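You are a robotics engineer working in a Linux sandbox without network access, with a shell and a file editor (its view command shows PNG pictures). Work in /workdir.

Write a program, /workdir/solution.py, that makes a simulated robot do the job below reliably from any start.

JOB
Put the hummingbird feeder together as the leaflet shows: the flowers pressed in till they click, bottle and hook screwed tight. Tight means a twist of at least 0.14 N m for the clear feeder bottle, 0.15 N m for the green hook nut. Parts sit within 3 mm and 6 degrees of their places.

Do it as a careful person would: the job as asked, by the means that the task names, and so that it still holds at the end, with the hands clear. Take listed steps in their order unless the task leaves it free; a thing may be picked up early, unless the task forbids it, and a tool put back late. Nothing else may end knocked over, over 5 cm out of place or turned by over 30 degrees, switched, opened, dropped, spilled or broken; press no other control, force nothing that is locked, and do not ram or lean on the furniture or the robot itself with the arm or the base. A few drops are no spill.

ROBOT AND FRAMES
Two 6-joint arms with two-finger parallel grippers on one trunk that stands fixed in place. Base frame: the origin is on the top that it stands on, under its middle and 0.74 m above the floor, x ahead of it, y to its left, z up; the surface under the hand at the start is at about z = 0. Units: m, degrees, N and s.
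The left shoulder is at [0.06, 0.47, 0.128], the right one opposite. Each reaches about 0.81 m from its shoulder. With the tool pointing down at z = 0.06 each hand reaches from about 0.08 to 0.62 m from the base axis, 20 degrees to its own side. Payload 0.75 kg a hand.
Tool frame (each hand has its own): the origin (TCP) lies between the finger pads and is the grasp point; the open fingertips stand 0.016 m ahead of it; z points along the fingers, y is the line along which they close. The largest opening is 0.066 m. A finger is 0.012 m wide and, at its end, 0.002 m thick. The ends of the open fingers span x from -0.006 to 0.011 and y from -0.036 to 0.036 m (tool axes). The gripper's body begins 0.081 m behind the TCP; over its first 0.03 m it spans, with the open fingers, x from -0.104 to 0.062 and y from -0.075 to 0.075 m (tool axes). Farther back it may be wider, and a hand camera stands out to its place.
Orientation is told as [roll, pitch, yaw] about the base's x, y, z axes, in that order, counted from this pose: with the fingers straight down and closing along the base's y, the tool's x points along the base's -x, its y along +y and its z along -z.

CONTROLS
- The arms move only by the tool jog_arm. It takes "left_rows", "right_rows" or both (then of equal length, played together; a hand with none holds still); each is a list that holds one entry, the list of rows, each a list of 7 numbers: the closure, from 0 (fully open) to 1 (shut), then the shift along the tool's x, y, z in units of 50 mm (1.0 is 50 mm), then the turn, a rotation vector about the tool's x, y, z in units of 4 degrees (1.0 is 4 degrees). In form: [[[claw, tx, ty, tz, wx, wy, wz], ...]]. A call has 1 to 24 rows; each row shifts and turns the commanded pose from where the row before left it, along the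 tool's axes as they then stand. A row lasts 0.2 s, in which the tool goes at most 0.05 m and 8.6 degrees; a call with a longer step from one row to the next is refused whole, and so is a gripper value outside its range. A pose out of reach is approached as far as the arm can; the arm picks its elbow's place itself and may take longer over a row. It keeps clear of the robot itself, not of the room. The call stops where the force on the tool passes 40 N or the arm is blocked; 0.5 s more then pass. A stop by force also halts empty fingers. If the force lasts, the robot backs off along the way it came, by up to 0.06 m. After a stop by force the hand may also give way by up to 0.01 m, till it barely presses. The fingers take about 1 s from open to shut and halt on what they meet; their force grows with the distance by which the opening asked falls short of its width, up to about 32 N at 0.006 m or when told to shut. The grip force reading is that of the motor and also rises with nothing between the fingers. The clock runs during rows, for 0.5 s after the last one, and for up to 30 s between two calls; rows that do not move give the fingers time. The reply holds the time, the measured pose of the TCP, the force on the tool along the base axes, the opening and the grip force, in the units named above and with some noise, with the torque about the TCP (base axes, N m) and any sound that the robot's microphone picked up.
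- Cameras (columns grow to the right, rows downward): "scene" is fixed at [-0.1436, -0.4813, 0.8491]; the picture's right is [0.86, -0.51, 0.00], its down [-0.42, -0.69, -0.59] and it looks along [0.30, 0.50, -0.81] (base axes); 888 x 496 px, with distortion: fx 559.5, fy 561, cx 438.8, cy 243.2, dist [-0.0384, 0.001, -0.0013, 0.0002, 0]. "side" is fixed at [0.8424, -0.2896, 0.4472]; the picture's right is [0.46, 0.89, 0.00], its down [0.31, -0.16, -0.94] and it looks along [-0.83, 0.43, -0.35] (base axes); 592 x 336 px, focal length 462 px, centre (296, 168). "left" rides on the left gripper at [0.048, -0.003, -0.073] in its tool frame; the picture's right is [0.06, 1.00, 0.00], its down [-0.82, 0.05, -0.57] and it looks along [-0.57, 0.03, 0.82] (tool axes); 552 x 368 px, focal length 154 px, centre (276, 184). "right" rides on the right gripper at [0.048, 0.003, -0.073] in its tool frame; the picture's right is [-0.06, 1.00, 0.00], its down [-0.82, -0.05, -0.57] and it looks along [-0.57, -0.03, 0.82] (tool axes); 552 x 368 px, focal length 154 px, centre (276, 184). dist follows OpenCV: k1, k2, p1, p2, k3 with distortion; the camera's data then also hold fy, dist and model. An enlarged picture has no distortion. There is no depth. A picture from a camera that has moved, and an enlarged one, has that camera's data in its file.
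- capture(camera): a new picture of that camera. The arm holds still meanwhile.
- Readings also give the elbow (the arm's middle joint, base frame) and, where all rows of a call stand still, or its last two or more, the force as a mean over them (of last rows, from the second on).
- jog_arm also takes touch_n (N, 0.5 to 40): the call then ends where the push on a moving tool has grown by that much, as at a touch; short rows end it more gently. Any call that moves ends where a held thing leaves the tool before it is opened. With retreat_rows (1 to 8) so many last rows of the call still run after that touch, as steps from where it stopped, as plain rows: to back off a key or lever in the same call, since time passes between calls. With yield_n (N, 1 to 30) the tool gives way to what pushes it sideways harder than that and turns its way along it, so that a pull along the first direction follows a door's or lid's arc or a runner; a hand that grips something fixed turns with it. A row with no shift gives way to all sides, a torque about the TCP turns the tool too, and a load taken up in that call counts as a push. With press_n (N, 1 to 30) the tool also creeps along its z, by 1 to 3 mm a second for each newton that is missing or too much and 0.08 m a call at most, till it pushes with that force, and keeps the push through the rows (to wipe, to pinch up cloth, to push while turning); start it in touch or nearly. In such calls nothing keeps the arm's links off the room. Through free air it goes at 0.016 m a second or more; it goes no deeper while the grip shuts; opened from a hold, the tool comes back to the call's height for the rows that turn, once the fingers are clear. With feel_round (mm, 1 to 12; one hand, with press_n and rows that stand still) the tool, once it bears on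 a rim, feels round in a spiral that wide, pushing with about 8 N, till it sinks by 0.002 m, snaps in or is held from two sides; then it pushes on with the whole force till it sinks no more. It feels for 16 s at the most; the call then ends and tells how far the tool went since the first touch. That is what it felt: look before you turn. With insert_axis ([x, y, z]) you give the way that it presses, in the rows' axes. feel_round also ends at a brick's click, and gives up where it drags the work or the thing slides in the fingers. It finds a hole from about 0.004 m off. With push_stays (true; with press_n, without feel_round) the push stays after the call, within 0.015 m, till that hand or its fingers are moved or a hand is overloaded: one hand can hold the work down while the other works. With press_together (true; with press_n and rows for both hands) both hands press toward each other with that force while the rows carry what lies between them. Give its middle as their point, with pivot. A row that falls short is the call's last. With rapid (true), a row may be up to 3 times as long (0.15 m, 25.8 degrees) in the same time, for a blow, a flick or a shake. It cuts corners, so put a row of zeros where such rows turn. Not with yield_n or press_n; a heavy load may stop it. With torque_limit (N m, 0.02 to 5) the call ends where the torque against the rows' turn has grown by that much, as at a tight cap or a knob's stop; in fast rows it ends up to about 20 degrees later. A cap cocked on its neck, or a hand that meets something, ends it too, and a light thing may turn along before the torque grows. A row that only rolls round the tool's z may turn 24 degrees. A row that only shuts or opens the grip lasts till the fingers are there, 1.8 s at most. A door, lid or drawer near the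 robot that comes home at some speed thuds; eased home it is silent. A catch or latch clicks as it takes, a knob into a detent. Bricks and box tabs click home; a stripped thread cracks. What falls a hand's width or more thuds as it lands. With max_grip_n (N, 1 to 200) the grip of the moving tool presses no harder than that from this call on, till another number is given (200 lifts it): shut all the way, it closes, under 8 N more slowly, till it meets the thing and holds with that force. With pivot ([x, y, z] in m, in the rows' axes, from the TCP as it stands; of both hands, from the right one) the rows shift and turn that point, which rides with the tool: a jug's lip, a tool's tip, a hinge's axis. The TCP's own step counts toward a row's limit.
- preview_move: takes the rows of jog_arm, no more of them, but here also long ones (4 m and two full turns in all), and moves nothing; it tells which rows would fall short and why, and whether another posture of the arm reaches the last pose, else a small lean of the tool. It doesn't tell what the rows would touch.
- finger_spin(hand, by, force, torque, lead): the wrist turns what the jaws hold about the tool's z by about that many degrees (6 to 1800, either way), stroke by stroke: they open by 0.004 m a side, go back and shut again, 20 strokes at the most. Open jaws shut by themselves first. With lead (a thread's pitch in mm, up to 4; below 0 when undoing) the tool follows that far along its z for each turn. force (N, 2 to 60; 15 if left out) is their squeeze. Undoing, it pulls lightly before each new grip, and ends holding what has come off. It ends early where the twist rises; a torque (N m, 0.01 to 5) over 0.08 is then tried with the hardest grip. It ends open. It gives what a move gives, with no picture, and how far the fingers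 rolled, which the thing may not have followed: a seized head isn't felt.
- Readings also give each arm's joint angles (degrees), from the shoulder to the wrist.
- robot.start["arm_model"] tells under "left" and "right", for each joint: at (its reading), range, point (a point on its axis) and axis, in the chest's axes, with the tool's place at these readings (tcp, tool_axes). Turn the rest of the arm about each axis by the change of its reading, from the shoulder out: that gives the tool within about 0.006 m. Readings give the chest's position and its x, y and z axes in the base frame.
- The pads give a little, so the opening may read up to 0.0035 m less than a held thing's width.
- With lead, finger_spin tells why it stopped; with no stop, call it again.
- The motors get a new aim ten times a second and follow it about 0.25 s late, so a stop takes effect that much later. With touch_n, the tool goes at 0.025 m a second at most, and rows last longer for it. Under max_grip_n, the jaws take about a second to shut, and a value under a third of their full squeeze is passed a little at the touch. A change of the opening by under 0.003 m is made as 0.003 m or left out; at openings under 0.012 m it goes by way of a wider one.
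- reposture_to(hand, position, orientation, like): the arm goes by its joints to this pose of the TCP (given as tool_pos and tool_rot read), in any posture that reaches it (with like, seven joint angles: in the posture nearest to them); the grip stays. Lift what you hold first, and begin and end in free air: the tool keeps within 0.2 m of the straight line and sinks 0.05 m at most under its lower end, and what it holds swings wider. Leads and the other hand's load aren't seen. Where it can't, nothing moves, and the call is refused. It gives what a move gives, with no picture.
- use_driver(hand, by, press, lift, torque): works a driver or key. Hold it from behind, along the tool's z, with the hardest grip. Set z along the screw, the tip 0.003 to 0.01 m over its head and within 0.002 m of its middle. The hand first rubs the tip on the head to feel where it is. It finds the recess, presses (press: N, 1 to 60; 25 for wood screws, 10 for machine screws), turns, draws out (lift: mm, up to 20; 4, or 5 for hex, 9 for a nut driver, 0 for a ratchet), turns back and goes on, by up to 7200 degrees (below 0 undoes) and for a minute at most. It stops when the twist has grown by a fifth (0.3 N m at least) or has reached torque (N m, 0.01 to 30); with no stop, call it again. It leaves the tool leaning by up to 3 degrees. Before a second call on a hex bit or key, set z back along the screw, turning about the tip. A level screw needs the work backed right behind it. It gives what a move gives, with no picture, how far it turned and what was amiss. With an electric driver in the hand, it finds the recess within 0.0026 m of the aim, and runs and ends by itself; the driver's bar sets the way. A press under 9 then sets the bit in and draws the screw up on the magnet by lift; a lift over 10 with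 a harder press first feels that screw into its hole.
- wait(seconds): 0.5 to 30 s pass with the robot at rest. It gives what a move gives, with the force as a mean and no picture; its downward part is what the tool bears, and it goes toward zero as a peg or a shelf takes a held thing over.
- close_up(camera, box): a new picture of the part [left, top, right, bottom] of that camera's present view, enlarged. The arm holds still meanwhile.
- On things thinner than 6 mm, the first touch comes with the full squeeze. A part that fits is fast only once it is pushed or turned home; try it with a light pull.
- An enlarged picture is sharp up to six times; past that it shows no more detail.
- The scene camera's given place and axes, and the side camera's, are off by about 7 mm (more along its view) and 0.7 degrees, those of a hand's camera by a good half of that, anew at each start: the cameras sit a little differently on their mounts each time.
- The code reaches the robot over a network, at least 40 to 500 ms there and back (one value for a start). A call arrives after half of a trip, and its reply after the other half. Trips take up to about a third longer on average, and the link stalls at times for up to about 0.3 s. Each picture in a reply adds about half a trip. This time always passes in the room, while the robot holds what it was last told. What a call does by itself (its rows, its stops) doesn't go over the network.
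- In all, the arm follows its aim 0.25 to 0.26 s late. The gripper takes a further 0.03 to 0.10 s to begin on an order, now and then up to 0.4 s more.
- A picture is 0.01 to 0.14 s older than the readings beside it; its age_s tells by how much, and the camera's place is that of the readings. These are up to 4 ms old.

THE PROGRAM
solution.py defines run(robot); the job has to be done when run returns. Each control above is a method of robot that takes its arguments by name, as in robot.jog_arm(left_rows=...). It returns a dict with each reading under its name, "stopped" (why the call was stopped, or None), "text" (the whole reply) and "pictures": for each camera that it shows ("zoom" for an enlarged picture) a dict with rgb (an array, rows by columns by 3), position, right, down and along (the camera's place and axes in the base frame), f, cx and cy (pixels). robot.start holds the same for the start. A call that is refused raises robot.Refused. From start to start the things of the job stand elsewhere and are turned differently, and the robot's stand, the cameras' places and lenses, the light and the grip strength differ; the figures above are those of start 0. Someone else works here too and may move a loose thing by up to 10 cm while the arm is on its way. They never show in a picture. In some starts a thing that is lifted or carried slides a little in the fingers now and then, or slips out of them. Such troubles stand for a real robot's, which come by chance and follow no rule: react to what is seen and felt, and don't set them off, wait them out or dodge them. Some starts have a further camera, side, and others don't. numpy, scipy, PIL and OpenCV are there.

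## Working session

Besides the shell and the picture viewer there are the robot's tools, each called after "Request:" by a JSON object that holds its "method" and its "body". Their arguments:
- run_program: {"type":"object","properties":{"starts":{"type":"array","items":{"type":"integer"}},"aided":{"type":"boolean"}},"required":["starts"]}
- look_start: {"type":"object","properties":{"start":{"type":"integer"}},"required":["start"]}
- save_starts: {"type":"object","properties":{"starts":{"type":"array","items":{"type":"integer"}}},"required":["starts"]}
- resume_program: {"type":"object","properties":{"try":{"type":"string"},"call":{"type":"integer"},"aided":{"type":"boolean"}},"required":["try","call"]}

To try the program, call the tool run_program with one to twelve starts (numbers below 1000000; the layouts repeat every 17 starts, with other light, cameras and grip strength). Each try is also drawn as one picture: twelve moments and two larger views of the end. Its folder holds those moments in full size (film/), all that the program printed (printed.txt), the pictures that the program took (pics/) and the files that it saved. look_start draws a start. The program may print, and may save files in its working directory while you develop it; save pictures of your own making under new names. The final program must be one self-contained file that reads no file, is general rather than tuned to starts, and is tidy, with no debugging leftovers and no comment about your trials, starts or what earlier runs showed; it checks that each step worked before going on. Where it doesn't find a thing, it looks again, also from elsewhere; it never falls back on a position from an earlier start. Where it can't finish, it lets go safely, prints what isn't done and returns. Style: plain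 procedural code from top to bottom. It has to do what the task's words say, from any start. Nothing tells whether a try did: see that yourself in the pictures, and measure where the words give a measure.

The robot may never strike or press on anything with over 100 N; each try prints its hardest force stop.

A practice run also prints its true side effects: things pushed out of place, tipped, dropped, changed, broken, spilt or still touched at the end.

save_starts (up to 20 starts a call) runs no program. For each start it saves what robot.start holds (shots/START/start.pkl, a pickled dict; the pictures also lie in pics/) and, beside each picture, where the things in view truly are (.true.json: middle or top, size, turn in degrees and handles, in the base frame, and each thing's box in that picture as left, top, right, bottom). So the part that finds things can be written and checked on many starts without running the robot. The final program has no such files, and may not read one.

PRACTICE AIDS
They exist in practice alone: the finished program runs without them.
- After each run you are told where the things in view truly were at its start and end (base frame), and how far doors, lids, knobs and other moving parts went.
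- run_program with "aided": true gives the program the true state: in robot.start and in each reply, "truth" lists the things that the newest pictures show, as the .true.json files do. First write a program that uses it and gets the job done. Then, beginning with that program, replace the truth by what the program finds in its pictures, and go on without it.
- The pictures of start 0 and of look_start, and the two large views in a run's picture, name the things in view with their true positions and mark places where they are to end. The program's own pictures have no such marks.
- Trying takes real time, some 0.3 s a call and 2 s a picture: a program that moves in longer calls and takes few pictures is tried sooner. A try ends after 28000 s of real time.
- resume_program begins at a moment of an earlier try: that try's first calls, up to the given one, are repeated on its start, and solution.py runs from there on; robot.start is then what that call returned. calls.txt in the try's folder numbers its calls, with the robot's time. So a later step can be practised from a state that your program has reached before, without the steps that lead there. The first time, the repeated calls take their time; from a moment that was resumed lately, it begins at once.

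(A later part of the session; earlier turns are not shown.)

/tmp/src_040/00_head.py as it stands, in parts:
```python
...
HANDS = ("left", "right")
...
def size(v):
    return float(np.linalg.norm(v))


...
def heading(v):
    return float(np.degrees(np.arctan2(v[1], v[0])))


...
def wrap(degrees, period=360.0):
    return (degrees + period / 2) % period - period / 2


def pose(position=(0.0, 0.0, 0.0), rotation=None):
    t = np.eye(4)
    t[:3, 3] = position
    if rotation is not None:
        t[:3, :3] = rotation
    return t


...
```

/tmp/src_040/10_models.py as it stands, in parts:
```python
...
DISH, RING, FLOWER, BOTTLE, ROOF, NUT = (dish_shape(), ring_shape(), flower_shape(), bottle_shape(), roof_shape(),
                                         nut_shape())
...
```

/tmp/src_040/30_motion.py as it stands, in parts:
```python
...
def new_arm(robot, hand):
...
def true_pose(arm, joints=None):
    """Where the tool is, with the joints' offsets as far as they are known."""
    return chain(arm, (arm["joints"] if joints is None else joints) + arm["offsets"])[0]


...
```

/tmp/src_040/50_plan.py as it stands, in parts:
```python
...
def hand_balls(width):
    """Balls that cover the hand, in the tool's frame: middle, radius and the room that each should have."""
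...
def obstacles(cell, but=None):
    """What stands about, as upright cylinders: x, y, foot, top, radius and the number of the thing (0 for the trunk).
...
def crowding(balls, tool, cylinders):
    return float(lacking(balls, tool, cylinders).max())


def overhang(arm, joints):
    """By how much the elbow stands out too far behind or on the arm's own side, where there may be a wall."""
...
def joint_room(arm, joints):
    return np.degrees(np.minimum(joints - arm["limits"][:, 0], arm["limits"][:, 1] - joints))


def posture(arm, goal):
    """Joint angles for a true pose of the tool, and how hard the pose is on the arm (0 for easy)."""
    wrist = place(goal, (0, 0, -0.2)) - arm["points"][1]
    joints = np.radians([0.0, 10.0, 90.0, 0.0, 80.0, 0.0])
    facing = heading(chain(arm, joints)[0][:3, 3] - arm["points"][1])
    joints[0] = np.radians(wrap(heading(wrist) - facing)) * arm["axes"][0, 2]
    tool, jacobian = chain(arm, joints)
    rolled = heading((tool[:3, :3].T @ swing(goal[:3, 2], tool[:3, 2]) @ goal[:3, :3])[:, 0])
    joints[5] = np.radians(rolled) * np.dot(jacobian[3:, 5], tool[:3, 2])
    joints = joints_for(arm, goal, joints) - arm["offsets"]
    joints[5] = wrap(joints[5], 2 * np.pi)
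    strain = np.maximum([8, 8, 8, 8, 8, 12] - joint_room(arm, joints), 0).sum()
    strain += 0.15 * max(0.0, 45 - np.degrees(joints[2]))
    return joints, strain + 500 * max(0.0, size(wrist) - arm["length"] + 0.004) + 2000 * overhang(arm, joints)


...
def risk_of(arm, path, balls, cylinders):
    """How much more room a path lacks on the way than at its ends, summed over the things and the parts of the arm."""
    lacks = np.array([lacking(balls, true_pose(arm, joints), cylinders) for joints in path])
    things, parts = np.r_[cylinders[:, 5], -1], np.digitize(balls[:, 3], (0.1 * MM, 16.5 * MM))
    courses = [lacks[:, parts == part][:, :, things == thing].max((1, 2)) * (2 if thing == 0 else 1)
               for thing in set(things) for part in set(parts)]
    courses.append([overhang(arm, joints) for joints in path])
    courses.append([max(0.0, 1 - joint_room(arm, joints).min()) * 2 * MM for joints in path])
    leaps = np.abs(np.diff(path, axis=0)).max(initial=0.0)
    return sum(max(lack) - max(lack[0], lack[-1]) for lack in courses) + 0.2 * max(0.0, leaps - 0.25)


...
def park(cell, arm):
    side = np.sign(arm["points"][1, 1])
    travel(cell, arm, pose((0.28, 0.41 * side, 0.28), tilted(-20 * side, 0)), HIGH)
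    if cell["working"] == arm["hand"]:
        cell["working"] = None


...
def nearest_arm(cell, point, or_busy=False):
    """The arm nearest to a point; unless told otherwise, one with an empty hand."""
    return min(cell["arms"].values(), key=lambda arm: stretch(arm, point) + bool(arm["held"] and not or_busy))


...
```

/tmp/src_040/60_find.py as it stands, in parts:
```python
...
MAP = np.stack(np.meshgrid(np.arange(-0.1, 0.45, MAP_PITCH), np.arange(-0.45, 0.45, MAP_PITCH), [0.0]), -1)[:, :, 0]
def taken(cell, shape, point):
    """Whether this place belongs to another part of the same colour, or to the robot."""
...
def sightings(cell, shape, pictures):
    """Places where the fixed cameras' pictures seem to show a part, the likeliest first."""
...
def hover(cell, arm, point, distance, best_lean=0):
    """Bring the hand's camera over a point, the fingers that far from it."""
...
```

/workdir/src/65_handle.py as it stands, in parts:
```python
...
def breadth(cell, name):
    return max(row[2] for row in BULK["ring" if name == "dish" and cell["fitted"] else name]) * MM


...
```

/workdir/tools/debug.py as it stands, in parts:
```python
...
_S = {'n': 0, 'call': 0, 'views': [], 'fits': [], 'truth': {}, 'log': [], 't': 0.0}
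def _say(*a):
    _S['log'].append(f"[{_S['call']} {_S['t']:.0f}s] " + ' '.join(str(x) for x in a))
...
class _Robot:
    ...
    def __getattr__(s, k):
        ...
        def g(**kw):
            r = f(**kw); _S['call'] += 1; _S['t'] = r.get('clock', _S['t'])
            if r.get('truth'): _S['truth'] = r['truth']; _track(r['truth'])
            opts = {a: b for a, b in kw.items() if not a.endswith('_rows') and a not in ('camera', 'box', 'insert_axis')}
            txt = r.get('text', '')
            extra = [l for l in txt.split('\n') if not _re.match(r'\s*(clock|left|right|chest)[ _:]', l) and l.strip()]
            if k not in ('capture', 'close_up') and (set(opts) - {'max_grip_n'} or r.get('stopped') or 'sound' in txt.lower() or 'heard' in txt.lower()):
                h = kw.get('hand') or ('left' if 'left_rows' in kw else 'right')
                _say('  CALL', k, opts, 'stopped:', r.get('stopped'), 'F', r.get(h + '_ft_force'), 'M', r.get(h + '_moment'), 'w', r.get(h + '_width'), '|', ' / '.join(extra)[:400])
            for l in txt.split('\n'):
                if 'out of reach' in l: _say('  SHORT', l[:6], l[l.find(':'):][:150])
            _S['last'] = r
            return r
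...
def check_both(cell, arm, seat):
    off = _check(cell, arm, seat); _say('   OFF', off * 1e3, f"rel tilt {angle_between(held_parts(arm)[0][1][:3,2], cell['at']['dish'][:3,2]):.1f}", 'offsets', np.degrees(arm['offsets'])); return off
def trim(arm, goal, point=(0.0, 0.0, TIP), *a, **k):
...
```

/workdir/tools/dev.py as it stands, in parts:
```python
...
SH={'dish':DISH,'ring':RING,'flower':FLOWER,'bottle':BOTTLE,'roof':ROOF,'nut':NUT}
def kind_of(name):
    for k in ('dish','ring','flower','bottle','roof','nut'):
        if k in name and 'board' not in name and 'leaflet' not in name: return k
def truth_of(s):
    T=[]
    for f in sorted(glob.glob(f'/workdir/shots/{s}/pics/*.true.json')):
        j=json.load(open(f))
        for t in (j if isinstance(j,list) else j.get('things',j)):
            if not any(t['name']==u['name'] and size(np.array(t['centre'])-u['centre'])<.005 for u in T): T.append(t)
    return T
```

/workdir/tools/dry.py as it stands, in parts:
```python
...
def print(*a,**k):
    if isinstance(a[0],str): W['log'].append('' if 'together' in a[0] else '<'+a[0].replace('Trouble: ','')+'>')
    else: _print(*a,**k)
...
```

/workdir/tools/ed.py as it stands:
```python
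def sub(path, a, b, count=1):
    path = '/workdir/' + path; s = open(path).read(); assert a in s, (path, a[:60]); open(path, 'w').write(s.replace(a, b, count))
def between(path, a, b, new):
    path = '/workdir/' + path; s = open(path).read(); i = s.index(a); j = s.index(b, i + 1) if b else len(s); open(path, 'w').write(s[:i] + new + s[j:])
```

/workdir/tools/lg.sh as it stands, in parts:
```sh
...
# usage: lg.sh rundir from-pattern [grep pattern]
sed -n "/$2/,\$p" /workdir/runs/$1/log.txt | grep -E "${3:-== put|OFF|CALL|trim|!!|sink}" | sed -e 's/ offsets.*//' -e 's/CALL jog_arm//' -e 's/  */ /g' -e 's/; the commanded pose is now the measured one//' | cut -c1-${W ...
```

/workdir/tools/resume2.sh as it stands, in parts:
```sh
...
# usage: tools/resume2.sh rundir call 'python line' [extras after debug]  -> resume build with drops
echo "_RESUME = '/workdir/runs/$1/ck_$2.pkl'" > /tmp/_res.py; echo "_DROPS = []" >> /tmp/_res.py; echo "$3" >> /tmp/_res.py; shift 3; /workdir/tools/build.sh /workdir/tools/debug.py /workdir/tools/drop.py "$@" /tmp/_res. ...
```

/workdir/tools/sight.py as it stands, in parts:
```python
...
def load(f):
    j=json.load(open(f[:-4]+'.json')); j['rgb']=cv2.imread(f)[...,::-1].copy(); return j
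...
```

```bash
cd /workdir && cat > tools/t206.py <<'E'
exec(open('/workdir/tools/dev.py').read())
from PIL import Image
st=pickle.load(open('shots/206/start.pkl','rb'))
class R: start=st; Refused=KeyboardInterrupt
cell={"robot":R,"arms":{h:new_arm(R,h) for h in HANDS},"working":None,"surveyed":False,"at":{},"span":(-0.5,0.8),"bare":np.zeros(MAP.shape[:2],bool),"feeder":DISH,"fitted":[],"loose":None,"seat":None,"failures":0}
def pic(n):
    j=json.load(open(f'runs/041_start206/pics/{n}.json')); j['rgb']=np.array(Image.open(f'runs/041_start206/pics/{n}.png').convert('RGB')); return j
pictures=[pic('012_scene'),pic('013_side')]
for shape in (DISH, RING, ROOF, FLOWER, NUT, BOTTLE):
    points = sightings(cell, shape, pictures)
    if shape is BOTTLE and "flower" in cell["at"]:
        print('raw',np.array(points)*1e3)
        board = cell["at"]["flower"][:3, 3]
        points = [point for point in points if size(point - board) < 0.17] + [board]
    if points: cell["at"][shape["name"]] = pose(points[0])
    print(shape['name'],points[0]*1e3)
ends = [where[0, 3] + way * (breadth(cell, name) + 0.02) for name, where in cell["at"].items() for way in (-1, 1)]
cell["span"] = (min(ends + [-0.05]), max(ends + [0.28])); print(cell['span'])
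arm=cell['arms']['right']; arm['joints']=np.radians([15.,-25,103,0,100,-5]); print(arm['points'][1],np.degrees(arm['limits']).T, arm['length'])
def follow(arm,path,**o):
    print(' follow',len(path),'max overhang',max(overhang(arm,q) for q in path)*1e3,'end',overhang(arm,path[-1])*1e3)
    for q in path[::4]+[path[-1]]: print('   ',np.degrees(q).round(0),true_pose(arm,q)[:3,3]*1e3,round(overhang(arm,q)*1e3))
_risk=risk_of; risks=[]
def risk_of(*a): r=_risk(*a); risks.append(r); return r
_tr=travel
def travel(cell,arm,goal,floor):
    q,s=posture(arm,goal); print(' goal',goal[:3,3]*1e3,'z',goal[:3,2],np.degrees(q).round(0),'strain',round(s,1),'overhang',overhang(arm,q)*1e3,'crowd',crowding(hand_balls(arm['width']),goal,obstacles(cell))*1e3); risks.clear()
    try: _tr(cell,arm,goal,floor)
    finally: print(' risks',(np.array(risks)*1e3).round(0))
pts=[cell['at']['bottle'][:3,3]]+sightings(cell,BOTTLE,[pic('016_scene'),pic('017_side')])[:3]
for p in pts:
    print('POINT',p*1e3)
    try: hover(cell,arm,np.r_[p[:2],.166],.07)
    except Trouble as e: print(e)
E
python3 tools/t206.py
```

```text
dish [120.  38.   0.]
ring [ 43. 261.   0.]
roof [209. 263.   0.]
flower [ -13. -191.   10.]
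nut [128. -58.   0.]
raw [[  16. -326.    6.]
 [  -4. -254.    6.]
 [ -24. -218.    6.]
 [ 380.  202.    6.]
 [ 316.  130.    6.]
 [ 400.  -50.    6.]]
bottle [  16. -326.    6.]
(np.float64(-0.058999999999999664), np.float64(0.2900000000000005))
[ 0.06 -0.47  0.13] [[-175. -104.    2. -175. -105. -175.]
 [ 175.   70.  178.  175.  126.  175.]] 0.6058775335725965
POINT [  16. -326.    6.]
 goal [  16.   -363.33  226.05] z [ 0.    0.64 -0.77] [-154.  -64.  141.  -40.  116.  102.] strain 0.0 overhang 0.0 crowd 0.0
 follow 15 max overhang 155.3354855586141 end 155.3354855586141
    [ 19. -29. 108.  -0.  99.  -1.] [ 259.23 -403.33  277.45] 0
    [ 28. -43. 121.   6.  97.  -3.] [ 184.28 -383.33  251.75] 32
    [ 26. -59. 130.  18.  98. -25.] [ 116.97 -375.33  241.47] 93
    [ 32. -76. 138.  28.  98. -38.] [  49.66 -367.33  231.19] 127
    [ 26. -86. 141.  36. 102. -49.] [  16.   -363.33  226.05] 155
 risks [282. 246. 282. 246. 282. 246. 284. 247. 295. 254. 312. 260.  33. 243.  33. 243.  33. 243.  33. 243.  33. 241.  33. 236. 414. 257. 414. 257. 414. 257. 418. 259. 317. 264. 304. 270.]
POINT [  16. -326.    6.]
 goal [  16.   -363.33  226.05] z [ 0.    0.64 -0.77] [-154.  -64.  141.  -40.  116.  102.] strain 0.0 overhang 0.0 crowd 0.0
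 follow 15 max overhang 155.3354855586141 end 155.3354855586141
    [ 19. -29. 108.  -0.  99.  -1.] [ 259.23 -403.33  277.45] 0
    [ 28. -43. 121.   6.  97.  -3.] [ 184.28 -383.33  251.75] 32
    [ 26. -59. 130.  18.  98. -25.] [ 116.97 -375.33  241.47] 93
    [ 32. -76. 138.  28.  98. -38.] [  49.66 -367.33  231.19] 127
    [ 26. -86. 141.  36. 102. -49.] [  16.   -363.33  226.05] 155
 risks [282. 246. 282. 246. 282. 246. 284. 247. 295. 254. 312. 260.  33. 243.  33. 243.  33. 243.  33. 243.  33. 241.  33. 236. 414. 257. 414. 257. 414. 257. 418. 259. 317. 264. 304. 270.]
POINT [  -4. -254.    6.]
 goal [   8.6  -246.73  235.2 ] z [-0.3  -0.17 -0.94] [  88.  -19.  111.   17.   99. -121.] strain 0.0 overhang 0.0 crowd 0.0
 follow 21 max overhang 0.0 end 0.0
    [ 18. -25. 103.   1. 100. -11.] [ 275.06 -395.37  284.74] 0
    [ 32. -24. 105.   4. 100. -33.] [ 244.5  -336.32  273.24] 0
    [ 46. -22. 106.   7. 100. -55.] [ 198.13 -288.61  262.52] 0
    [ 60. -21. 108.  11.  99. -77.] [ 139.97 -256.27  252.59] 0
    [ 74. -20. 109.  14.  99. -99.] [  74.98 -241.94  243.49] 0
    [  88.  -19.  111.   17.   99. -121.] [   8.6  -246.73  235.2 ] 0
    [  88.  -19.  111.   17.   99. -121.] [   8.6  -246.73  235.2 ] 0
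 risks [38.  0.]
POINT [ -24. -218.    6.]
 goal [ -29.   -209.34  236.  ] z [ 0.  0. -1.] [109. -16. 105.  -0.  91. -11.] strain 0.0 overhang 0.0 crowd 0.0
 follow 27 max overhang 0.0 end 0.0
    [ 18. -25. 103.  -0. 100.  -5.] [ 277.77 -397.48  285.98] 0
    [ 32. -23. 103.  -0.  98.  -6.] [ 260.43 -343.16  278.84] 0
    [ 46. -22. 104.  -0.  97.  -7.] [ 229.21 -293.31  271.49] 0
    [ 60. -21. 104.  -0.  95.  -8.] [ 185.36 -251.53  263.93] 0
    [ 74. -19. 104.  -0.  94.  -9.] [ 131.07 -221.05  256.18] 0
    [ 88. -18. 105.  -0.  93. -10.] [  69.36 -204.48  248.25] 0
    [102. -16. 105.  -0.  91. -11.] [   3.88 -203.6   240.13] 0
    [109. -16. 105.  -0.  91. -11.] [ -29.   -209.34  236.  ] 0
 risks [66.  0.]
```

```bash
cd /workdir && python3 - <<'E'
import sys; sys.path.insert(0,'tools')
from ed import *
sub('src/50_plan.py','''    strain += 0.15 * max(0.0, 45 - np.degrees(joints[2]))
''','''    strain += 0.15 * max(0.0, 45 - np.degrees(joints[2]))
    strain += max(0.0, abs(wrap(-heading(wrist) * np.sign(arm["points"][1, 1]) - 55)) - 85)
''')
sub('src/50_plan.py','''    """Joint angles for a true pose of the tool, and how hard the pose is on the arm (0 for easy)."""''',
'''    """Joint angles for a true pose of the tool, and how hard it is on the arm (0 for easy and facing the work)."""''')
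sub('src/50_plan.py','''    courses.append([overhang(arm, joints) for joints in path])
''','''    courses.append([2 * overhang(arm, joints) for joints in path] + [0.0])
''')
E
python3 tools/t206.py | grep -v '^    '; (time tools/dryall.sh 0 33) 2>&1 | cut -c1-330
```

```text
dish [120.  38.   0.]
ring [ 43. 261.   0.]
roof [209. 263.   0.]
flower [ -13. -191.   10.]
nut [128. -58.   0.]
raw [[  16. -326.    6.]
 [  -4. -254.    6.]
 [ -24. -218.    6.]
 [ 380.  202.    6.]
 [ 316.  130.    6.]
 [ 400.  -50.    6.]]
bottle [  16. -326.    6.]
(np.float64(-0.058999999999999664), np.float64(0.2900000000000005))
[ 0.06 -0.47  0.13] [[-175. -104.    2. -175. -105. -175.]
 [ 175.   70.  178.  175.  126.  175.]] 0.6058775335725965
POINT [  16. -326.    6.]
 goal [  48.33 -307.33  226.05] z [-0.56 -0.32 -0.77] [  66.  -20.  120.   24.  112. -141.] strain 0.0 overhang 0.0 crowd 0.0
 follow 21 max overhang 0.0 end 0.0
 risks [19.  0.]
POINT [  16. -326.    6.]
 goal [  48.33 -307.33  226.05] z [-0.56 -0.32 -0.77] [  66.  -20.  120.   24.  112. -141.] strain 0.0 overhang 0.0 crowd 0.0
 follow 21 max overhang 0.0 end 0.0
 risks [19.  0.]
POINT [  -4. -254.    6.]
 goal [   8.6  -246.73  235.2 ] z [-0.3  -0.17 -0.94] [  88.  -19.  111.   17.   99. -121.] strain 0.0 overhang 0.0 crowd 0.0
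 follow 21 max overhang 0.0 end 0.0
 risks [76.  0.]
POINT [ -24. -218.    6.]
 goal [ -29.   -209.34  236.  ] z [ 0.  0. -1.] [109. -16. 105.  -0.  91. -11.] strain 0.0 overhang 0.0 crowd 0.0
 follow 27 max overhang 0.0 end 0.0
 risks [132.   0.]
0 nut:r0 ->[ 160 -165] rin:l0 flo:r0 flo:r0 flo:r20 flo:r10 bot:r16 roo:l0 nut:r0  rows 1047 3s {}
1 rin:l0 flo:r0 flo:r0 flo:r10 flo:r20 bot:r30 roo:l24 nut:r0  rows 939 4s {}
2 nut:r0 ->[ 135 -155] dis:l0 ->[145  20] rin:l0 flo:r0 flo:r10 flo:r10 flo:r0 bot:r30 roo:l0 nut:r0  rows 1150 4s {}
3 dis:l0 ->[155  20] nut:r0 ->[ 215 -145] rin:l0 flo:r0 flo:r10 flo:r20 flo:r0 bot:r30 roo:l0 nut:r0  rows 1232 4s {}
4 dis:l0 ->[155  20] nut:r0 ->[ 145 -155] rin:l0 flo:r0 flo:r0 flo:r10 flo:r10 bot:r30 roo:l0 nut:r0  rows 1242 5s {}
5 nut:r20 ->[ 280 -115] rin:l0 flo:r0 flo:r0 flo:r10 flo:r10 bot:r45 roo:l0 nut:r0  rows 1125 4s {}
6 nut:l0 ->[275 225] rin:r0 flo:l0 flo:l10 flo:l10 flo:l0 bot:l16 roo:r24 nut:l0  rows 1021 5s {}
7 nut:r0 ->[ 225 -140] rin:l0 flo:r0 flo:r0 flo:r10 flo:r10 bot:r16 roo:l0 nut:r0  rows 1120 4s {}
8 dis:l0 ->[150  20] rin:l0 flo:r0 flo:r0 flo:r10 flo:r10 bot:r15 roo:l0 nut:r0  rows 1086 5s {}
9 dis:l0 ->[150  20] rin:l0 flo:r0 flo:r0 flo:r10 flo:r10 bot:r15 roo:l0 nut:r0  rows 1150 4s {}
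10 nut:r0 ->[ 200 -140] rin:l0 flo:r0 flo:r10 flo:r10 flo:r0 bot:r16 roo:l0 nut:r0  rows 1127 4s {}
11 rin:l0 flo:r0 flo:r10 flo:r10 flo:r0 bot:r16 roo:l0 nut:r0  rows 1020 3s {}
12 dis:l0 ->[140  20] rin:l0 flo:r0 flo:r10 flo:r20 flo:r0 bot:r15 roo:l0 nut:r0  rows 1109 4s {}
13 nut:r0 ->[ 245 -150] rin:l0 flo:r0 flo:r10 flo:r10 flo:r0 bot:r30 roo:l0 nut:r0  rows 1086 4s {}
14 nut:l0 ->[295 110] rin:l0 flo:r0 flo:r0 flo:r20 flo:r20 bot:r30 roo:l0 nut:l0  rows 1071 4s {}
15 dis:l0 ->[140  20] rin:l0 flo:r0 flo:r0 flo:r10 flo:r20 bot:r30 roo:l0 nut:r0  rows 1070 5s {}
16 dis:l0 ->[175  15] rin:l0 flo:r0 flo:r10 flo:r10 flo:r0 bot:r16 roo:l0 nut:r0  rows 1107 3s {}
17 [roof moved [270 275]] nut:r0 ->[ 160 -165] rin:l0 flo:r0 flo:r0 flo:r20 flo:r10 bot:r16 roo:l0 nut:r0  rows 1050 3s {}
18 [nut moved [ 258 -273]] rin:l0 flo:r0 flo:r0 flo:r10 flo:r20 bot:r30 roo:l24 nut:r0  rows 956 4s {}
19 [roof moved [221 196]] nut:r0 ->[ 135 -155] dis:l0 ->[145  20] rin:l0 flo:r0 flo:r10 flo:r10 flo:r0 bot:r30 roo:l0 nut:r0  rows 1144 4s {}
20 [nut moved [142 -97]] dis:l0 ->[155  20] nut:r0 ->[ 140 -155] rin:l0 flo:r0 flo:r10 flo:r20 flo:r0 bot:r30 roo:l0 nut:r0  rows 1233 4s {}
21 [ring moved [ -1 213]] dis:l0 ->[155  20] nut:r0 ->[ 145 -155] rin:l0 flo:r0 flo:r0 flo:r10 flo:r10 bot:r30 roo:l0 nut:r0  rows 1228 5s {}
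22 [nut moved [304  25]] nut:l20 ->[295 115] rin:l0 flo:r0 flo:r0 flo:r10 flo:r10 bot:r45 roo:l0 nut:l0  rows 1075 4s {}
23 [dish moved [112  60]] rin:r0 flo:l0 flo:l10 flo:l20 flo:l0 bot:l16 roo:r12 nut:l0  rows 959 4s {}
24 [ring moved [ 76 173]] nut:r0 ->[ 225 -140] rin:l0 flo:r0 flo:r0 flo:r10 flo:r10 bot:r16 roo:l0 nut:r0  rows 1126 4s {}
25 [roof moved [201 279]] dis:l0 ->[150  20] rin:l0 flo:r0 flo:r0 flo:r10 flo:r10 bot:r15 roo:l0 nut:r0  rows 1092 5s {}
26 [nut moved [225 -88]] dis:l0 ->[150  20] nut:r0 ->[ 255 -120] rin:l0 flo:r0 flo:r0 flo:r10 flo:r10 bot:r15 roo:l0 nut:r0  rows 1252 4s {}
27 [dish moved [132  81]] nut:r0 ->[ 200 -145] dis:l0 ->[140  20] rin:l0 flo:r0 flo:r10 flo:r10 flo:r0 bot:r16 roo:l0 nut:r0  rows 1137 4s {}
28 [roof moved [286 132]] rin:l0 flo:r0 flo:r10 flo:r10 flo:r0 bot:r16 roo:l0 nut:r0  rows 1018 3s {}
29 [nut moved [194 -94]] dis:l0 ->[140  20] nut:r0 ->[ 215 -140] rin:l0 flo:r0 flo:r10 flo:r20 flo:r0 bot:r15 roo:l0 nut:r0  rows 1245 4s {}
30 [dish moved [117  31]] dis:l0 ->[140  20] nut:r0 ->[ 230 -130] rin:l0 flo:r0 flo:r10 flo:r10 flo:r0 bot:r30 roo:l0 nut:r0  rows 1235 4s {}
31 [roof moved [229 346]] nut:l20 ->[270 150] rin:l0 flo:r0 flo:r0 flo:r20 flo:r20 bot:r30 roo:l1 nut:l0  rows 1080 4s {}
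32 [nut moved [ 185 -186]] dis:l0 ->[140  20] rin:l0 flo:r0 flo:r0 flo:r10 flo:r20 bot:r30 roo:l0 nut:r0  rows 1064 4s {}
33 [nut moved [199 -95]] dis:l0 ->[175  15] nut:r0 ->[ 220 -155] rin:l0 flo:r0 flo:r10 flo:r10 flo:r0 bot:r16 roo:l0 nut:r0  rows 1219 4s {}

real	1m8.677s
user	2m10.102s
sys	0m0.296s
```

```bash
cd /workdir && for d in runs/03[5-9]_* runs/041_*; do [ -f $d/log.txt ] && grep -o "[a-z ]*leant on[^/]*\|hardest press[^/]*" $d/log.txt | sort -u | sed "s|^|$d: |"; done | head -20
python3 - <<'E'
import sys; sys.path.insert(0,'tools')
from ed import *
sub('tools/debug.py',"""                if 'out of reach' in l:""","""                if 'leant' in l or 'bumped' in l or 'struck' in l: _say('  LEANT', l[:150]); print('LEANT', _S['call'], l[:120])
                if 'out of reach' in l:""")
E
cat > tools/fuzz.py <<'E'
exec(open('/workdir/tools/dev.py').read())
import collections
rng=np.random.default_rng(int(sys.argv[1])); stats=collections.Counter()
def follow(arm,path,**o):
    W['over']=max(overhang(arm,q) for q in path); W['lim']=min(joint_room(arm,q).min() for q in path)
    W['leap']=np.degrees(np.abs(np.diff([arm['joints']]+path,axis=0)).max())
    cyl=obstacles(W['cell']); b=hand_balls(.066)*[1,1,1,1,0]
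    W['hit']=max(crowding(b,true_pose(arm,q),cyl[cyl[:,4]<1]) for q in path); W['wall']=max(crowding(b,true_pose(arm,q),cyl[cyl[:,4]>1]) for q in path)
    arm['joints']=path[-1]
def jog(*a,**k): pass
for s in range(17):
    st=pickle.load(open(f'shots/{s}/start.pkl','rb'))
    class R: start=st
    cell={"robot":R,"arms":{h:new_arm(R,h) for h in HANDS},"working":None,"at":{},"fitted":[],"failures":0}
    for t in truth_of(s):
        k=kind_of(t['name']); c=np.array(t['centre'])
        if k: cell['at'][k]=pose((c[0],c[1],SH[k]['rest']))
    ends=[w[0,3]+way*(breadth(cell,n)+.02) for n,w in cell['at'].items() for way in (-1,1)]; cell['span']=(min(ends+[-.05]),max(ends+[.28]))
    W={'cell':cell}
    for a in cell['arms'].values(): a['joints']=np.radians([15.,-25,103,0,100,-5]); a['leeway']=rng.choice([0,4.])
    for n in range(40):
        p=np.r_[rng.uniform(cell['span'][0]-.04,cell['span'][1]+.04),rng.uniform(-.42,.42),0]
        if taken(cell,BOTTLE,p): continue
        arm=nearest_arm(cell,p); top,dist=[(.166,.07),(.04,.16),(.02,.06)][rng.integers(3)]; p[2]=top; W.update(over=0,lim=9,leap=0,hit=0,wall=0)
        try:
            if n%5==4: park(cell,arm)
            else: hover(cell,arm,p,dist,20*(dist==.06))
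        except Trouble as e: stats[str(e)[-12:]]+=1; print(s,n,arm['hand'],p*1e3,e,np.degrees(arm['joints']).round(0)); continue
        stats['ok']+=1
        if W['over']>.005 or W['lim']<0 or W['leap']>15 or W['hit']>0 or W['wall']>.01: stats['bad']+=1; print(s,n,arm['hand'],p*1e3,{k:round(float(v)*(1 if k in('lim','leap') else 1e3)) for k,v in W.items() if k!='cell'},np.degrees(arm['joints']).round(0))
print(stats)
E
(OMP_NUM_THREADS=1 python3 tools/fuzz.py 1 > /tmp/f1.txt 2>&1 & OMP_NUM_THREADS=1 python3 tools/fuzz.py 2 > /tmp/f2.txt 2>&1; wait); wc -l /tmp/f?.txt; head -50 /tmp/f1.txt; tail -1 /tmp/f1.txt /tmp/f2.txt
```

```text
runs/041_start206:  the right upper arm leant on something, up to 17 N 
runs/041_start206:  the right upper arm leant on something, up to 37 N 
runs/041_start206: hardest press of base, trunk or arm so far: 34 N 
  3 /tmp/f1.txt
  5 /tmp/f2.txt
  8 total
2 17 right [  68.28 -341.39   20.  ] {'over': 7, 'lim': 13, 'leap': 6, 'hit': 0, 'wall': 0} [  38.  -12.  146.   23.   80. -154.]
15 8 left [-105.84   16.11   20.  ] {'over': 0, 'lim': 31, 'leap': 14, 'hit': 5, 'wall': 0} [104.   4. 128. -44.  13.  54.]
Counter({'ok': 628, 'bad': 2})tail: option used in invalid context -- 1
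```

```bash
cd /workdir && cat /tmp/f2.txt; grep -n "== put_\|TROUBLE\|== tighten\|== regrip\|== press" runs/041_start210/log.txt | cut -c1-90 | tr '\n' ';'; echo; grep -n "OFF" runs/041_start210/log.txt | cut -c1-75 | sed -n 1,200p | awk '{ $1=$1; print }' | sed 's/OFF//; s/rel tilt/t/; s/offsets.*//' | tr '\n' ';' | cut -c1-6000
```

```text
1 33 right [ -21.54 -364.81   20.  ] {'over': 11, 'lim': 13, 'leap': 6, 'hit': 0, 'wall': 0} [ 114.  -21.  143.    8.   76. -159.]
1 34 right [ 329.01 -408.25   20.  ] {'over': 6, 'lim': 12, 'leap': 6, 'hit': 0, 'wall': 0} [ 15. -24. 104.  -0. 100.  -5.]
2 30 left [-73.04  18.58  20.  ] {'over': 0, 'lim': 35, 'leap': 9, 'hit': 4, 'wall': 0} [ 98.   2. 129. -32.  10.  38.]
12 23 right [-105.23 -311.66   20.  ] {'over': 0, 'lim': 29, 'leap': 8, 'hit': 1, 'wall': 0} [116. -11. 132.   0.  59. 146.]
Counter({'ok': 633, 'bad': 4})
44:[42 54s] == put_aside  left;45:[42 54s] == put_down  left;51:[48 67s] == put_ring ;110:[103 148s] == put_flower ;169:[147 212s] == put_flower ;274:[269 382s] == put_flower ;430:[406 575s] == put_flower ;477:[441 626s] == put_bottle ;596:[566 805s] == regrip left;612:[576 824s] == regrip left;623:[583 838s] == regrip left;634:[590 850s] == regrip left;650:[600 882s] == regrip left;661:[607 898s] == tighten left;691:[635 950s] !! TROUBLE in put_bottle the bottle did not get tight;696:[639 956s] == put_bottle ;702:[640 956s] == regrip left;719:[655 983s] == tighten left;736:[668 1006s] == put_roof ;783:[719 1094s] == put_nut ;843:[772 1184s] == regrip left;859:[782 1215s] == regrip left;876:[793 1246s] == regrip left;886:[801 1265s] == regrip left;889:[808 1277s] == tighten left;
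75:[74 108s]  [ 4.6 -5. 53.3] t 0.3 ;80:[77 112s]  [-0.6 2.2 36.3] t 0.5 ;85:[80 116s]  [ 0.2 0.7 24.2] t 0.4 ;90:[84 121s]  [-0.2 1.2 12.5] t 0.7 ;95:[90 129s]  [-0.2 1.3 3.1] t 0.3 ;99:[95 135s]  [0. 1. 2.7] t 0.1 ;103:[98 139s]  [0.3 0.8 2.9] t 0.3 ;133:[125 184s]  [-4.6 12.8 26.1] t 2.1 ;138:[129 190s]  [-1.1 -1. 11.4] t 1.0 ;142:[132 193s]  [ 0.1 -0.9 11.6] t 1.0 ;146:[134 195s]  [ 0.1 -1.1 11.6] t 0.7 ;150:[136 197s]  [-0.4 -0.9 11.5] t 0.8 ;157:[140 203s]  [-0.2 0.7 2.3] t 2.4 ;192:[169 243s]  [ 2.7 5. 26.4] t 0.6 ;197:[178 256s]  [-0.2 -1.7 14.6] t 0.5 ;201:[187 268s]  [-0.2 -0.8 13.9] t 0.5 ;205:[195 279s]  [ 0.5 -0.5 8.3] t 0.3 ;209:[197 282s]  [ 0.7 -1.7 7.4] t 0.7 ;214:[207 298s]  [ 0.1 -1.8 8.5] t 0.7 ;218:[215 308s]  [ 0. -2.3 12.9] t 1.3 ;222:[221 316s]  [-0.4 -1.4 9.4] t 0.4 ;226:[229 327s]  [-0.1 -0.6 8.5] t 0.4 ;230:[231 330s]  [ 0.3 -3. 8. ] t 0.6 ;235:[235 336s]  [ 0.1 -1.4 10.4] t 0.8 ;239:[238 340s]  [ 0.3 -1. 12.7] t 1.1 ;243:[246 350s]  [-0.1 -2.3 12.9] t 1.4 ;247:[254 361s]  [ 1.2 -0. 7.9] t 0.1 ;251:[256 364s]  [ 1.1 -1.1 7. ] t 0.4 ;256:[259 369s]  [-0.4 -0.6 9.8] t 0.6 ;262:[262 373s]  [-0.1 0.5 2.5] t 1.1 ;295:[289 411s]  [-0.6 0.6 24.3] t 1.0 ;300:[297 422s]  [-0.7 -1.3 12. ] t 0.9 ;304:[304 431s]  [-0. -0.7 12. ] t 0.4 ;309:[307 436s]  [-0.5 -2.8 8.5] t 0.4 ;314:[310 442s]  [ 0.2 -1.1 12.2] t 0.7 ;318:[313 445s]  [-0.5 -1. 12.5] t 1.1 ;322:[317 450s]  [-0.2 -1.3 10.8] t 0.7 ;326:[325 461s]  [ 0.9 -0. 10.3] t 0.7 ;330:[327 464s]  [ 0.5 -1.2 7.8] t 0.3 ;334:[329 467s]  [ 0.4 -1.3 7.6] t 0.4 ;339:[331 470s]  [ 0. -0.5 11. ] t 1.1 ;343:[333 473s]  [-0.1 -1.7 8.1] t 0.8 ;348:[335 477s]  [ 0.1 -1. 10.8] t 1.0 ;352:[337 479s]  [ 0.5 -1. 12. ] t 1.0 ;356:[340 482s]  [-0.1 -1. 12.5] t 0.9 ;360:[347 492s]  [ 0.4 -1.1 10.4] t 0.7 ;364:[349 494s]  [ 1.2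 -1.9 8.5] t 0.3 ;369:[357 507s]  [-0. -1.3 11.5] t 0.7 ;373:[361 512s]  [ 0.3 -1.6 10.3] t 0.8 ;377:[364 515s]  [ 0. -0.9 12.3] t 1.1 ;381:[372 526s]  [ 0.3 -2.7 9. ] t 0.8 ;385:[374 529s]  [ 0.5 -4. 8.3] t 0.9 ;390:[378 535s]  [-0.2 -1. 11.1] t 0.3 ;394:[381 539s]  [ 0.1 -1. 10.5] t 0.2 ;398:[385 544s]  [-0. -1.4 10.3] t 0.1 ;402:[391 552s]  [-0.1 -1.4 10.6] t 0.1 ;407:[393 555s]  [ 0.2 -4.3 8.3] t 0.1 ;412:[396 560s]  [-0.3 -0.4 12.2] t 0.3 ;418:[399 565s]  [-0.1 0.7 1.5] t 2.0 ;451:[426 606s]  [-2. 0.3 24.6] t 1.7 ;456:[429 610s]  [-0.2 -0.6 10.7] t 0.8 ;463:[433 616s]  [-0. 0.9 2. ] t 2.0 ;498:[469 669s]  [ 6.8 1.8 26.8] t 0.9 ;504:[474 676s]  [-0.9 -0.8 17.2] t 0.0 ;509:[482 687s]  [-3.6 -1.8 13. ] t 0.8 ;513:[487 693s]  [-0.5 -1.9 14.1] t 0.4 ;517:[490 697s]  [-0.7 -1.8 16.5] t 0.7 ;522:[492 700s]  [-1.5 -2.8 11.3] t 0.2 ;527:[495 705s]  [-1.2 -1.9 15.2] t 0.3 ;531:[498 709s]  [-0.9 -0.9 15.4] t 0.2 ;537:[506 719s]  [-1.4 -0.8 11.4] t 0.3 ;542:[515 732s]  [-0.4 -3.1 14.3] t 0.1 ;547:[517 734s]  [ 0.6 -3.9 11.4] t 0.4 ;553:[526 748s]  [-1.9 -1.3 14. ] t 0.9 ;561:[534 758s]  [-0.2 1.8 16.1] t 0.5 ;565:[542 769s]  [-1.5 -1.1 16.5] t 0.4 ;572:[550 780s]  [-1. -2.7 14.1] t 0.4 ;576:[552 783s]  [ 0.6 -3.8 11.5] t 0.6 ;585:[562 798s]  [-0.5 0.4 12.2] t 0.3 ;591:[564 800s]  [0.4 0.7 6.8] t 0.9 ;602:[571 814s]  [ 0.2 -0.5 4.7] t 0.5 ;611:[576 824s]  [-0.3 -0.3 4.8] t 0.1 ;622:[583 838s]  [-0.1 -0.2 4.8] t 0.6 ;633:[590 850s]  [ 0.1 -0.3 3.8] t 1.2 ;649:[600 882s]  [ 0.4 -0.4 1.3] t 0.7 ;660:[607 898s]  [ 0.2 -0.4 0.9] t 0.8 ;708:[649 970s]  [ 0.3 -0.5 0.7] t 0.7 ;718:[655 983s]  [-0.3 0.4 -0.7] t 0.4 ;806:[745 1137s]  [-0.1 9.3 24. ] t 0.2 ;814:[751 1145s]  [-1.2 -0.3 14.2] t 0.4 ;818:[754 1149s]  [-1. -0.5 14. ] t 0.5 ;824:[762 1159s]  [-0.4 0. 14.1] t 0.5 ;830:[765 1164s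]  [-1. -0.1 5.6] t 0.6 ;842:[772 1184s]  [-0.9 0. 3.8] t 0.5 ;858:[782 1215s]  [-0.4 0.6 1.9] t 0.4 ;875:[793 1246s]  [-0.5 0.6 -0.1] t 0.4 ;885:[801 1265s]  [-0.4 0.4 -0.3] t 0.2 ;
```

```bash
cd /workdir && sed -n 296,345p runs/041_start210/log.txt | grep -v " fit " | cut -c1-170; python3 - <<'E'
exec(open('/workdir/tools/dev.py').read())
F=pickle.load(open('runs/041_start210/follow.pkl','rb'))
for f in F:
    if 289<=f['call']<=335: print(f['call'],f['by'],'asked',np.degrees(f['asked'][:5]),'play',np.degrees(f['play'][:5]),'cmd',np.degrees(f['cmd'][:5]),'went',np.degrees(f['went'][:5]))
print(np.degrees(F[150]['q']))
E
```

```text
[290 413s]    TRUTH yellow feeder flower [123.  72.  47.] yaw 47.0 tilt 0
[296 422s]    trim True 6 [ 1.  -0.8 -0. ] -> [ 0.6  0.1 -0.4]
[297 422s]    OFF [-0.7 -1.3 12. ] rel tilt 0.9 offsets [ 0.  -0.3  0.1  4.9 -0.2  1.5]
[303 431s]    trim True 6 [ 0.7  1.3 -1. ] -> [ 0.1 -0.3 -0.7]
[304 431s]    OFF [-0.  -0.7 12. ] rel tilt 0.4 offsets [ 0.  -0.3  0.1  4.9 -0.2  1.5]
[305 435s]    sink:sink went -0.5 -0.3 -3.8 tilt 0.2 F -0 0 4 Mz 0.02 | play 0.12 1.09 -0.23 -0.09 0.35 0.15 | tau -0.09 1.55 0.86 -0.03 -0.06 -0.02 w 25.2
[306 436s]    sink:sink went 0.0 0.0 -0.1 tilt 0.0 F 0 1 9 Mz 0.02 | play 0.12 1.50 -0.24 -0.09 0.18 0.10 | tau 0.18 3.50 2.09 0.13 -0.16 -0.01 w 25.2
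[307 436s]    OFF [-0.5 -2.8  8.5] rel tilt 0.4 offsets [ 0.  -0.3  0.1  5.  -0.2  1.5]
[308 440s]    sink:sink went -0.3 0.9 5.8 tilt 0.5 F 0 -3 -1 Mz 0.01 | play 0.10 -0.46 -0.20 -0.13 -0.15 0.23 | tau 0.04 -0.14 0.70 0.04 0.58 -0.01 w 25.2
[309 442s]    trim True 1 [ 0.9  1.  -3.3] -> [ 0.  -0.1 -1.3]
[310 442s]    OFF [ 0.2 -1.1 12.2] rel tilt 0.7 offsets [ 0.  -0.3  0.1  5.  -0.2  1.5]
[312 445s]    trim True 2 [-0.2  1.1 -1.2] -> [ 0.5 -0.  -1.3]
[313 445s]    OFF [-0.5 -1.  12.5] rel tilt 1.1 offsets [ 0.  -0.3  0.1  5.  -0.2  1.5]
[316 450s]    trim True 3 [ 0.5  1.  -1.5] -> [0.3 0.1 0.4]
[317 450s]    OFF [-0.2 -1.3 10.8] rel tilt 0.7 offsets [ 0.  -0.2  0.1  5.  -0.2  1.5]
[324 461s]    trim False 7 [0.2 1.3 0.2] -> [-0.6 -1.3  1. ]
[325 461s]    OFF [ 0.9 -0.  10.3] rel tilt 0.7 offsets [ 0.  -0.2  0.1  5.  -0.2  1.5]
[326 464s]    sink:sink went -0.6 0.5 -2.8 tilt 0.5 F -1 5 11 Mz 0.03 | play 0.12 1.12 0.09 -0.08 -0.21 0.53 | tau 0.07 4.11 1.05 0.05 -1.09 -0.03 w 25.2
[327 464s]    OFF [ 0.5 -1.2  7.8] rel tilt 0.3 offsets [ 0.  -0.2  0.1  5.  -0.2  1.5]
[328 467s]    sink:ease went -0.1 0.4 -0.2 tilt 0.0 F -0 -0 0 Mz 0.02 | play -0.02 0.03 -0.10 0.05 0.06 -0.04 | tau -0.01 0.02 0.06 0.02 0.02 -0.02 w 25.2
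[329 467s]    OFF [ 0.4 -1.3  7.6] rel tilt 0.4 offsets [ 0.  -0.3  0.1  5.  -0.2  1.5]
[330 470s]    sink:sink went -0.1 0.3 3.1 tilt 0.3 F 0 -2 -1 Mz 0.01 | play 0.03 -0.92 -0.07 -0.09 -0.03 -0.12 | tau -0.07 -0.42 0.23 -0.04 0.32 -0.01 w 25.2
[330 470s]    trim True 0 [-0.1  0.   0.3] -> [-0.1  0.   0.3]
[331 470s]    OFF [ 0.  -0.5 11. ] rel tilt 1.1 offsets [ 0.  -0.3  0.1  5.  -0.2  1.5]
[332 473s]    sink:sink went -0.3 0.3 -3.4 tilt 0.4 F -1 4 8 Mz -0.02 | play 0.00 1.04 0.08 -0.19 0.06 0.06 | tau -0.19 3.05 0.73 -0.02 -0.83 0.02 w 25.2
[333 473s]    OFF [-0.1 -1.7  8.1] rel tilt 0.8 offsets [ 0.  -0.2  0.1  5.  -0.2  1.5]
[334 477s]    sink:sink went 0.2 1.0 2.4 tilt 0.2 F -0 -1 -1 Mz 0.03 | play 0.02 -0.93 0.12 -0.02 -0.15 0.02 | tau -0.08 -0.53 -0.07 -0.05 0.16 -0.03 w 25.2
[334 477s]    trim True 0 [ 0.  -0.4  0.5] -> [ 0.  -0.4  0.5]
290 move asked [-0.24  0.75  1.65  0.32 -3.35] play [ 0.12  0.71  0.28 -0.14 -0.15] cmd [-0.48  0.86  1.65  0.6  -3.36] went [-0.1   0.81  1.55  0.28 -2.98]
291 trim asked [ 0.    0.    0.   -0.24 -0.24] play [-0.12  0.82  0.28  0.14 -0.16] cmd [-0.   -0.   -0.   -0.52 -0.24] went [-0.18 -0.01  0.15 -0.01 -0.25]
292 trim asked [ 0.    0.    0.    0.14 -0.22] play [ 0.06  0.82  0.13 -0.14 -0.16] cmd [ 0.   -0.    0.    0.42 -0.22] went [-0.    0.05  0.3  -0.24 -0.57]
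293 trim asked [ 0.   -0.33  0.    0.39  0.  ] play [ 0.07  0.77 -0.17  0.14 -0.16] cmd [ 0.   -1.92  0.    0.39 -0.  ] went [ 0.03 -0.72  0.02  0.61 -0.01]
294 trim asked [ 0.    0.36  0.   -0.28  0.  ] play [ 0.04 -0.82 -0.19  0.14 -0.15] cmd [ 0.    2.    0.   -0.56  0.  ] went [-0.01  0.39  0.11 -0.25 -0.42]
295 trim asked [0.  0.  0.  0.  0.2] play [ 0.05  0.82 -0.28 -0.14  0.16] cmd [ 0.  -0.   0.  -0.   0.2] went [-0.05  0.22  0.   -0.03  0.39]
296 trim asked [ 0.   -0.3   0.    0.11 -0.16] play [ 0.1   0.6  -0.28 -0.11  0.16] cmd [ 0.   -1.73  0.    0.37 -0.48] went [ 0.07 -0.39  0.03  0.14 -0.19]
298 trim asked [ 0.    0.16  0.   -0.25  0.26] play [ 0.06 -0.82 -0.12  0.1  -0.08] cmd [ 0.    1.8   0.   -0.49  0.5 ] went [-0.03  0.51  0.15 -0.42  0.39]
299 trim asked [ 0.   -0.45  0.    0.22 -0.32] play [ 0.09  0.82 -0.27 -0.14  0.16] cmd [ 0.   -2.09  0.    0.5  -0.64] went [-0.01 -0.89  0.    0.29 -0.6 ]
300 trim asked [0.   0.45 0.   0.   0.28] play [ 0.1  -0.82 -0.27  0.14 -0.16] cmd [0.   2.09 0.   0.   0.6 ] went [ 0.01  0.86 -0.05  0.06  0.58]
301 trim asked [ 0.   -0.38  0.   -0.12 -0.24] play [ 0.09  0.82 -0.23  0.08  0.16] cmd [ 0.   -2.02  0.   -0.34 -0.56] went [ 0.03 -0.72  0.03 -0.06 -0.41]
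302 trim asked [ 0.    0.33  0.   -0.11  0.13] play [ 0.06 -0.82 -0.26 -0.14 -0.16] cmd [ 0.    1.97  0.   -0.11  0.45] went [-0.05  0.66 -0.04 -0.27  0.27]
303 trim asked [ 0.   -0.31  0.    0.25 -0.09] play [ 0.11  0.82 -0.22 -0.14  0.16] cmd [ 0.   -1.95  0.    0.53 -0.41] went [ 0.01 -0.46  0.06  0.25 -0.06]
309 trim asked [ 0.    0.5   0.   -0.31  0.  ] play [ 0.1  -0.46 -0.2  -0.13 -0.15] cmd [ 0.    1.78  0.   -0.31  0.  ] went [ 0.02  0.09  0.29 -0.37 -0.25]
311 trim asked [0.   0.17 0.   0.   0.23] play [ 0.1   0.68 -0.05 -0.14  0.09] cmd [ 0.    0.32  0.   -0.    0.3 ] went [ 0.03  0.33  0.17 -0.06  0.27]
312 trim asked [ 0.   -0.27  0.    0.   -0.27] play [ 0.07  0.82 -0.23 -0.08  0.16] cmd [ 0.   -1.91  0.    0.   -0.59] went [-0.04 -0.5   0.05  0.25 -0.25]
314 trim asked [ 0.    0.22  0.   -0.19  0.18] play [ 0.09 -0.82 -0.04 -0.14 -0.16] cmd [ 0.    1.86  0.   -0.19  0.5 ] went [-0.02  0.55  0.24 -0.37  0.27]
315 trim asked [ 0.   -0.48  0.    0.22 -0.42] play [ 0.11  0.82 -0.28 -0.14  0.16] cmd [ 0.   -2.12  0.    0.5  -0.74] went [-0.03 -0.78 -0.06  0.39 -0.46]
316 trim asked [ 0.    0.34  0.   -0.11  0.11] play [ 0.12 -0.82 -0.22  0.14 -0.16] cmd [ 0.    1.98  0.   -0.39  0.43] went [ 0.01  0.36  0.02 -0.02  0.02]
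318 trim asked [ 0.    0.    0.   -0.1   0.32] play [ 0.12  0.72 -0.01 -0.14  0.1 ] cmd [ 0.    0.    0.   -0.1   0.38] went [-0.01 -0.07  0.22 -0.26  0.01]
319 trim asked [0.   0.   0.   0.18 0.  ] play [ 0.12  0.79 -0.23 -0.14  0.16] cmd [0.   0.   0.   0.46 0.  ] went [ 0.04 -0.02  0.12  0.22 -0.09]
320 trim asked [ 0.   -0.18  0.   -0.11  0.  ] play [ 0.08  0.81 -0.28  0.14  0.16] cmd [ 0.   -1.81  0.   -0.39  0.  ] went [-0.04 -0.13 -0.12  0.01  0.55]
321 trim asked [ 0.    0.    0.    0.   -0.42] play [ 0.12 -0.82 -0.16 -0.14 -0.16] cmd [ 0.    0.    0.   -0.   -0.42] went [ 0.05 -0.13  0.03 -0.11  0.  ]
322 trim asked [ 0.    0.17  0.    0.   -0.48] play [ 0.07 -0.69 -0.19 -0.03 -0.16] cmd [ 0.    1.68  0.    0.   -0.48] went [-0.05  0.12 -0.04  0.02 -1.03]
323 trim asked [0.   0.   0.   0.   0.63] play [ 0.12  0.82 -0.15 -0.05 -0.16] cmd [ 0.   -0.    0.    0.    0.95] went [-0.03  0.11  0.03 -0.14  0.72]
324 trim asked [ 0.    0.    0.    0.26 -0.19] play [ 0.12  0.71 -0.19  0.1   0.16] cmd [ 0.    0.    0.    0.3  -0.51] went [ 0.02  0.04  0.05 -0.   -0.  ]
[ 81.48   8.12 113.92  -3.64  57.44  -2.21]
```

```bash
cd /workdir && cat > tools/misses.py <<'E'
import re,glob,sys,numpy as np
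num=lambda s:np.array([float(x) for x in re.findall(r'-?\d+\.?\d*',s)])
pairs=[];D=[];tries={}
for d in sorted(sum((glob.glob(f'/workdir/runs/{r}_*') for r in sys.argv[1:]),[])):
    try: L=open(d+'/log.txt').read().split('\n')
    except: continue
    step=None;prev=None;last=None;res=None;pd=None;n=0;state=0
    for l in L:
        m=re.search(r'== put_(ring|flower|bottle|roof|nut)',l)
        if m: step=m.group(1);prev=None;pd=None;state=0;n=0;done=False
        if step not in('flower','bottle','nut') or done: continue
        if '== carry_over' in l: state=1
        if not state: continue
        mouth={'flower':8,'bottle':12.3,'nut':12.2}[step]
        if ' trim ' in l: res=num(l.split('->')[1]); last='trim'
        elif 'sink:sink' in l: last='down' if num(l.split('went')[1])[2]<0.3 else 'up'
        elif ' OFF ' in l:
            o=num(l.split('OFF')[1].split(']')[0])
            if last=='trim':
                dd=o[:2]+res[:2]
                if pd is not None: D.append(np.r_[pd,dd])
                pd=dd
            elif last=='down':
                n+=1; ok=o[2]<mouth-3.4
                if prev is not None and not ok: pairs.append(np.r_[prev,o[:2]])
                prev=o[:2]
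                if ok: done=True; tries.setdefault(step,[]).append(n)
            last=None
for k,v in tries.items(): print(k,np.bincount(v))
for name,P in(('miss pairs',np.array(pairs)),('creep pairs',np.array(D))):
    a,b=P[:,:2].ravel(),P[:,2:].ravel(); print(name,len(P),'rms',a.std().round(2),b.std().round(2),'slope',(a@b/(a@a)).round(2), 'median slope',np.median((P[:,:2]*P[:,2:]).sum(1)/((P[:,:2]**2).sum(1)+1e-3)).round(2))
E
python3 tools/misses.py 035 037 039 041
```

```text
flower [  0 116  15   2   1   0   0   1]
bottle [ 0 33  4  1  1]
nut [ 0 24  6  1]
miss pairs 18 rms 1.71 1.9 slope 0.83 median slope 0.91
creep pairs 350 rms 0.7 0.66 slope 0.74 median slope 0.8
```

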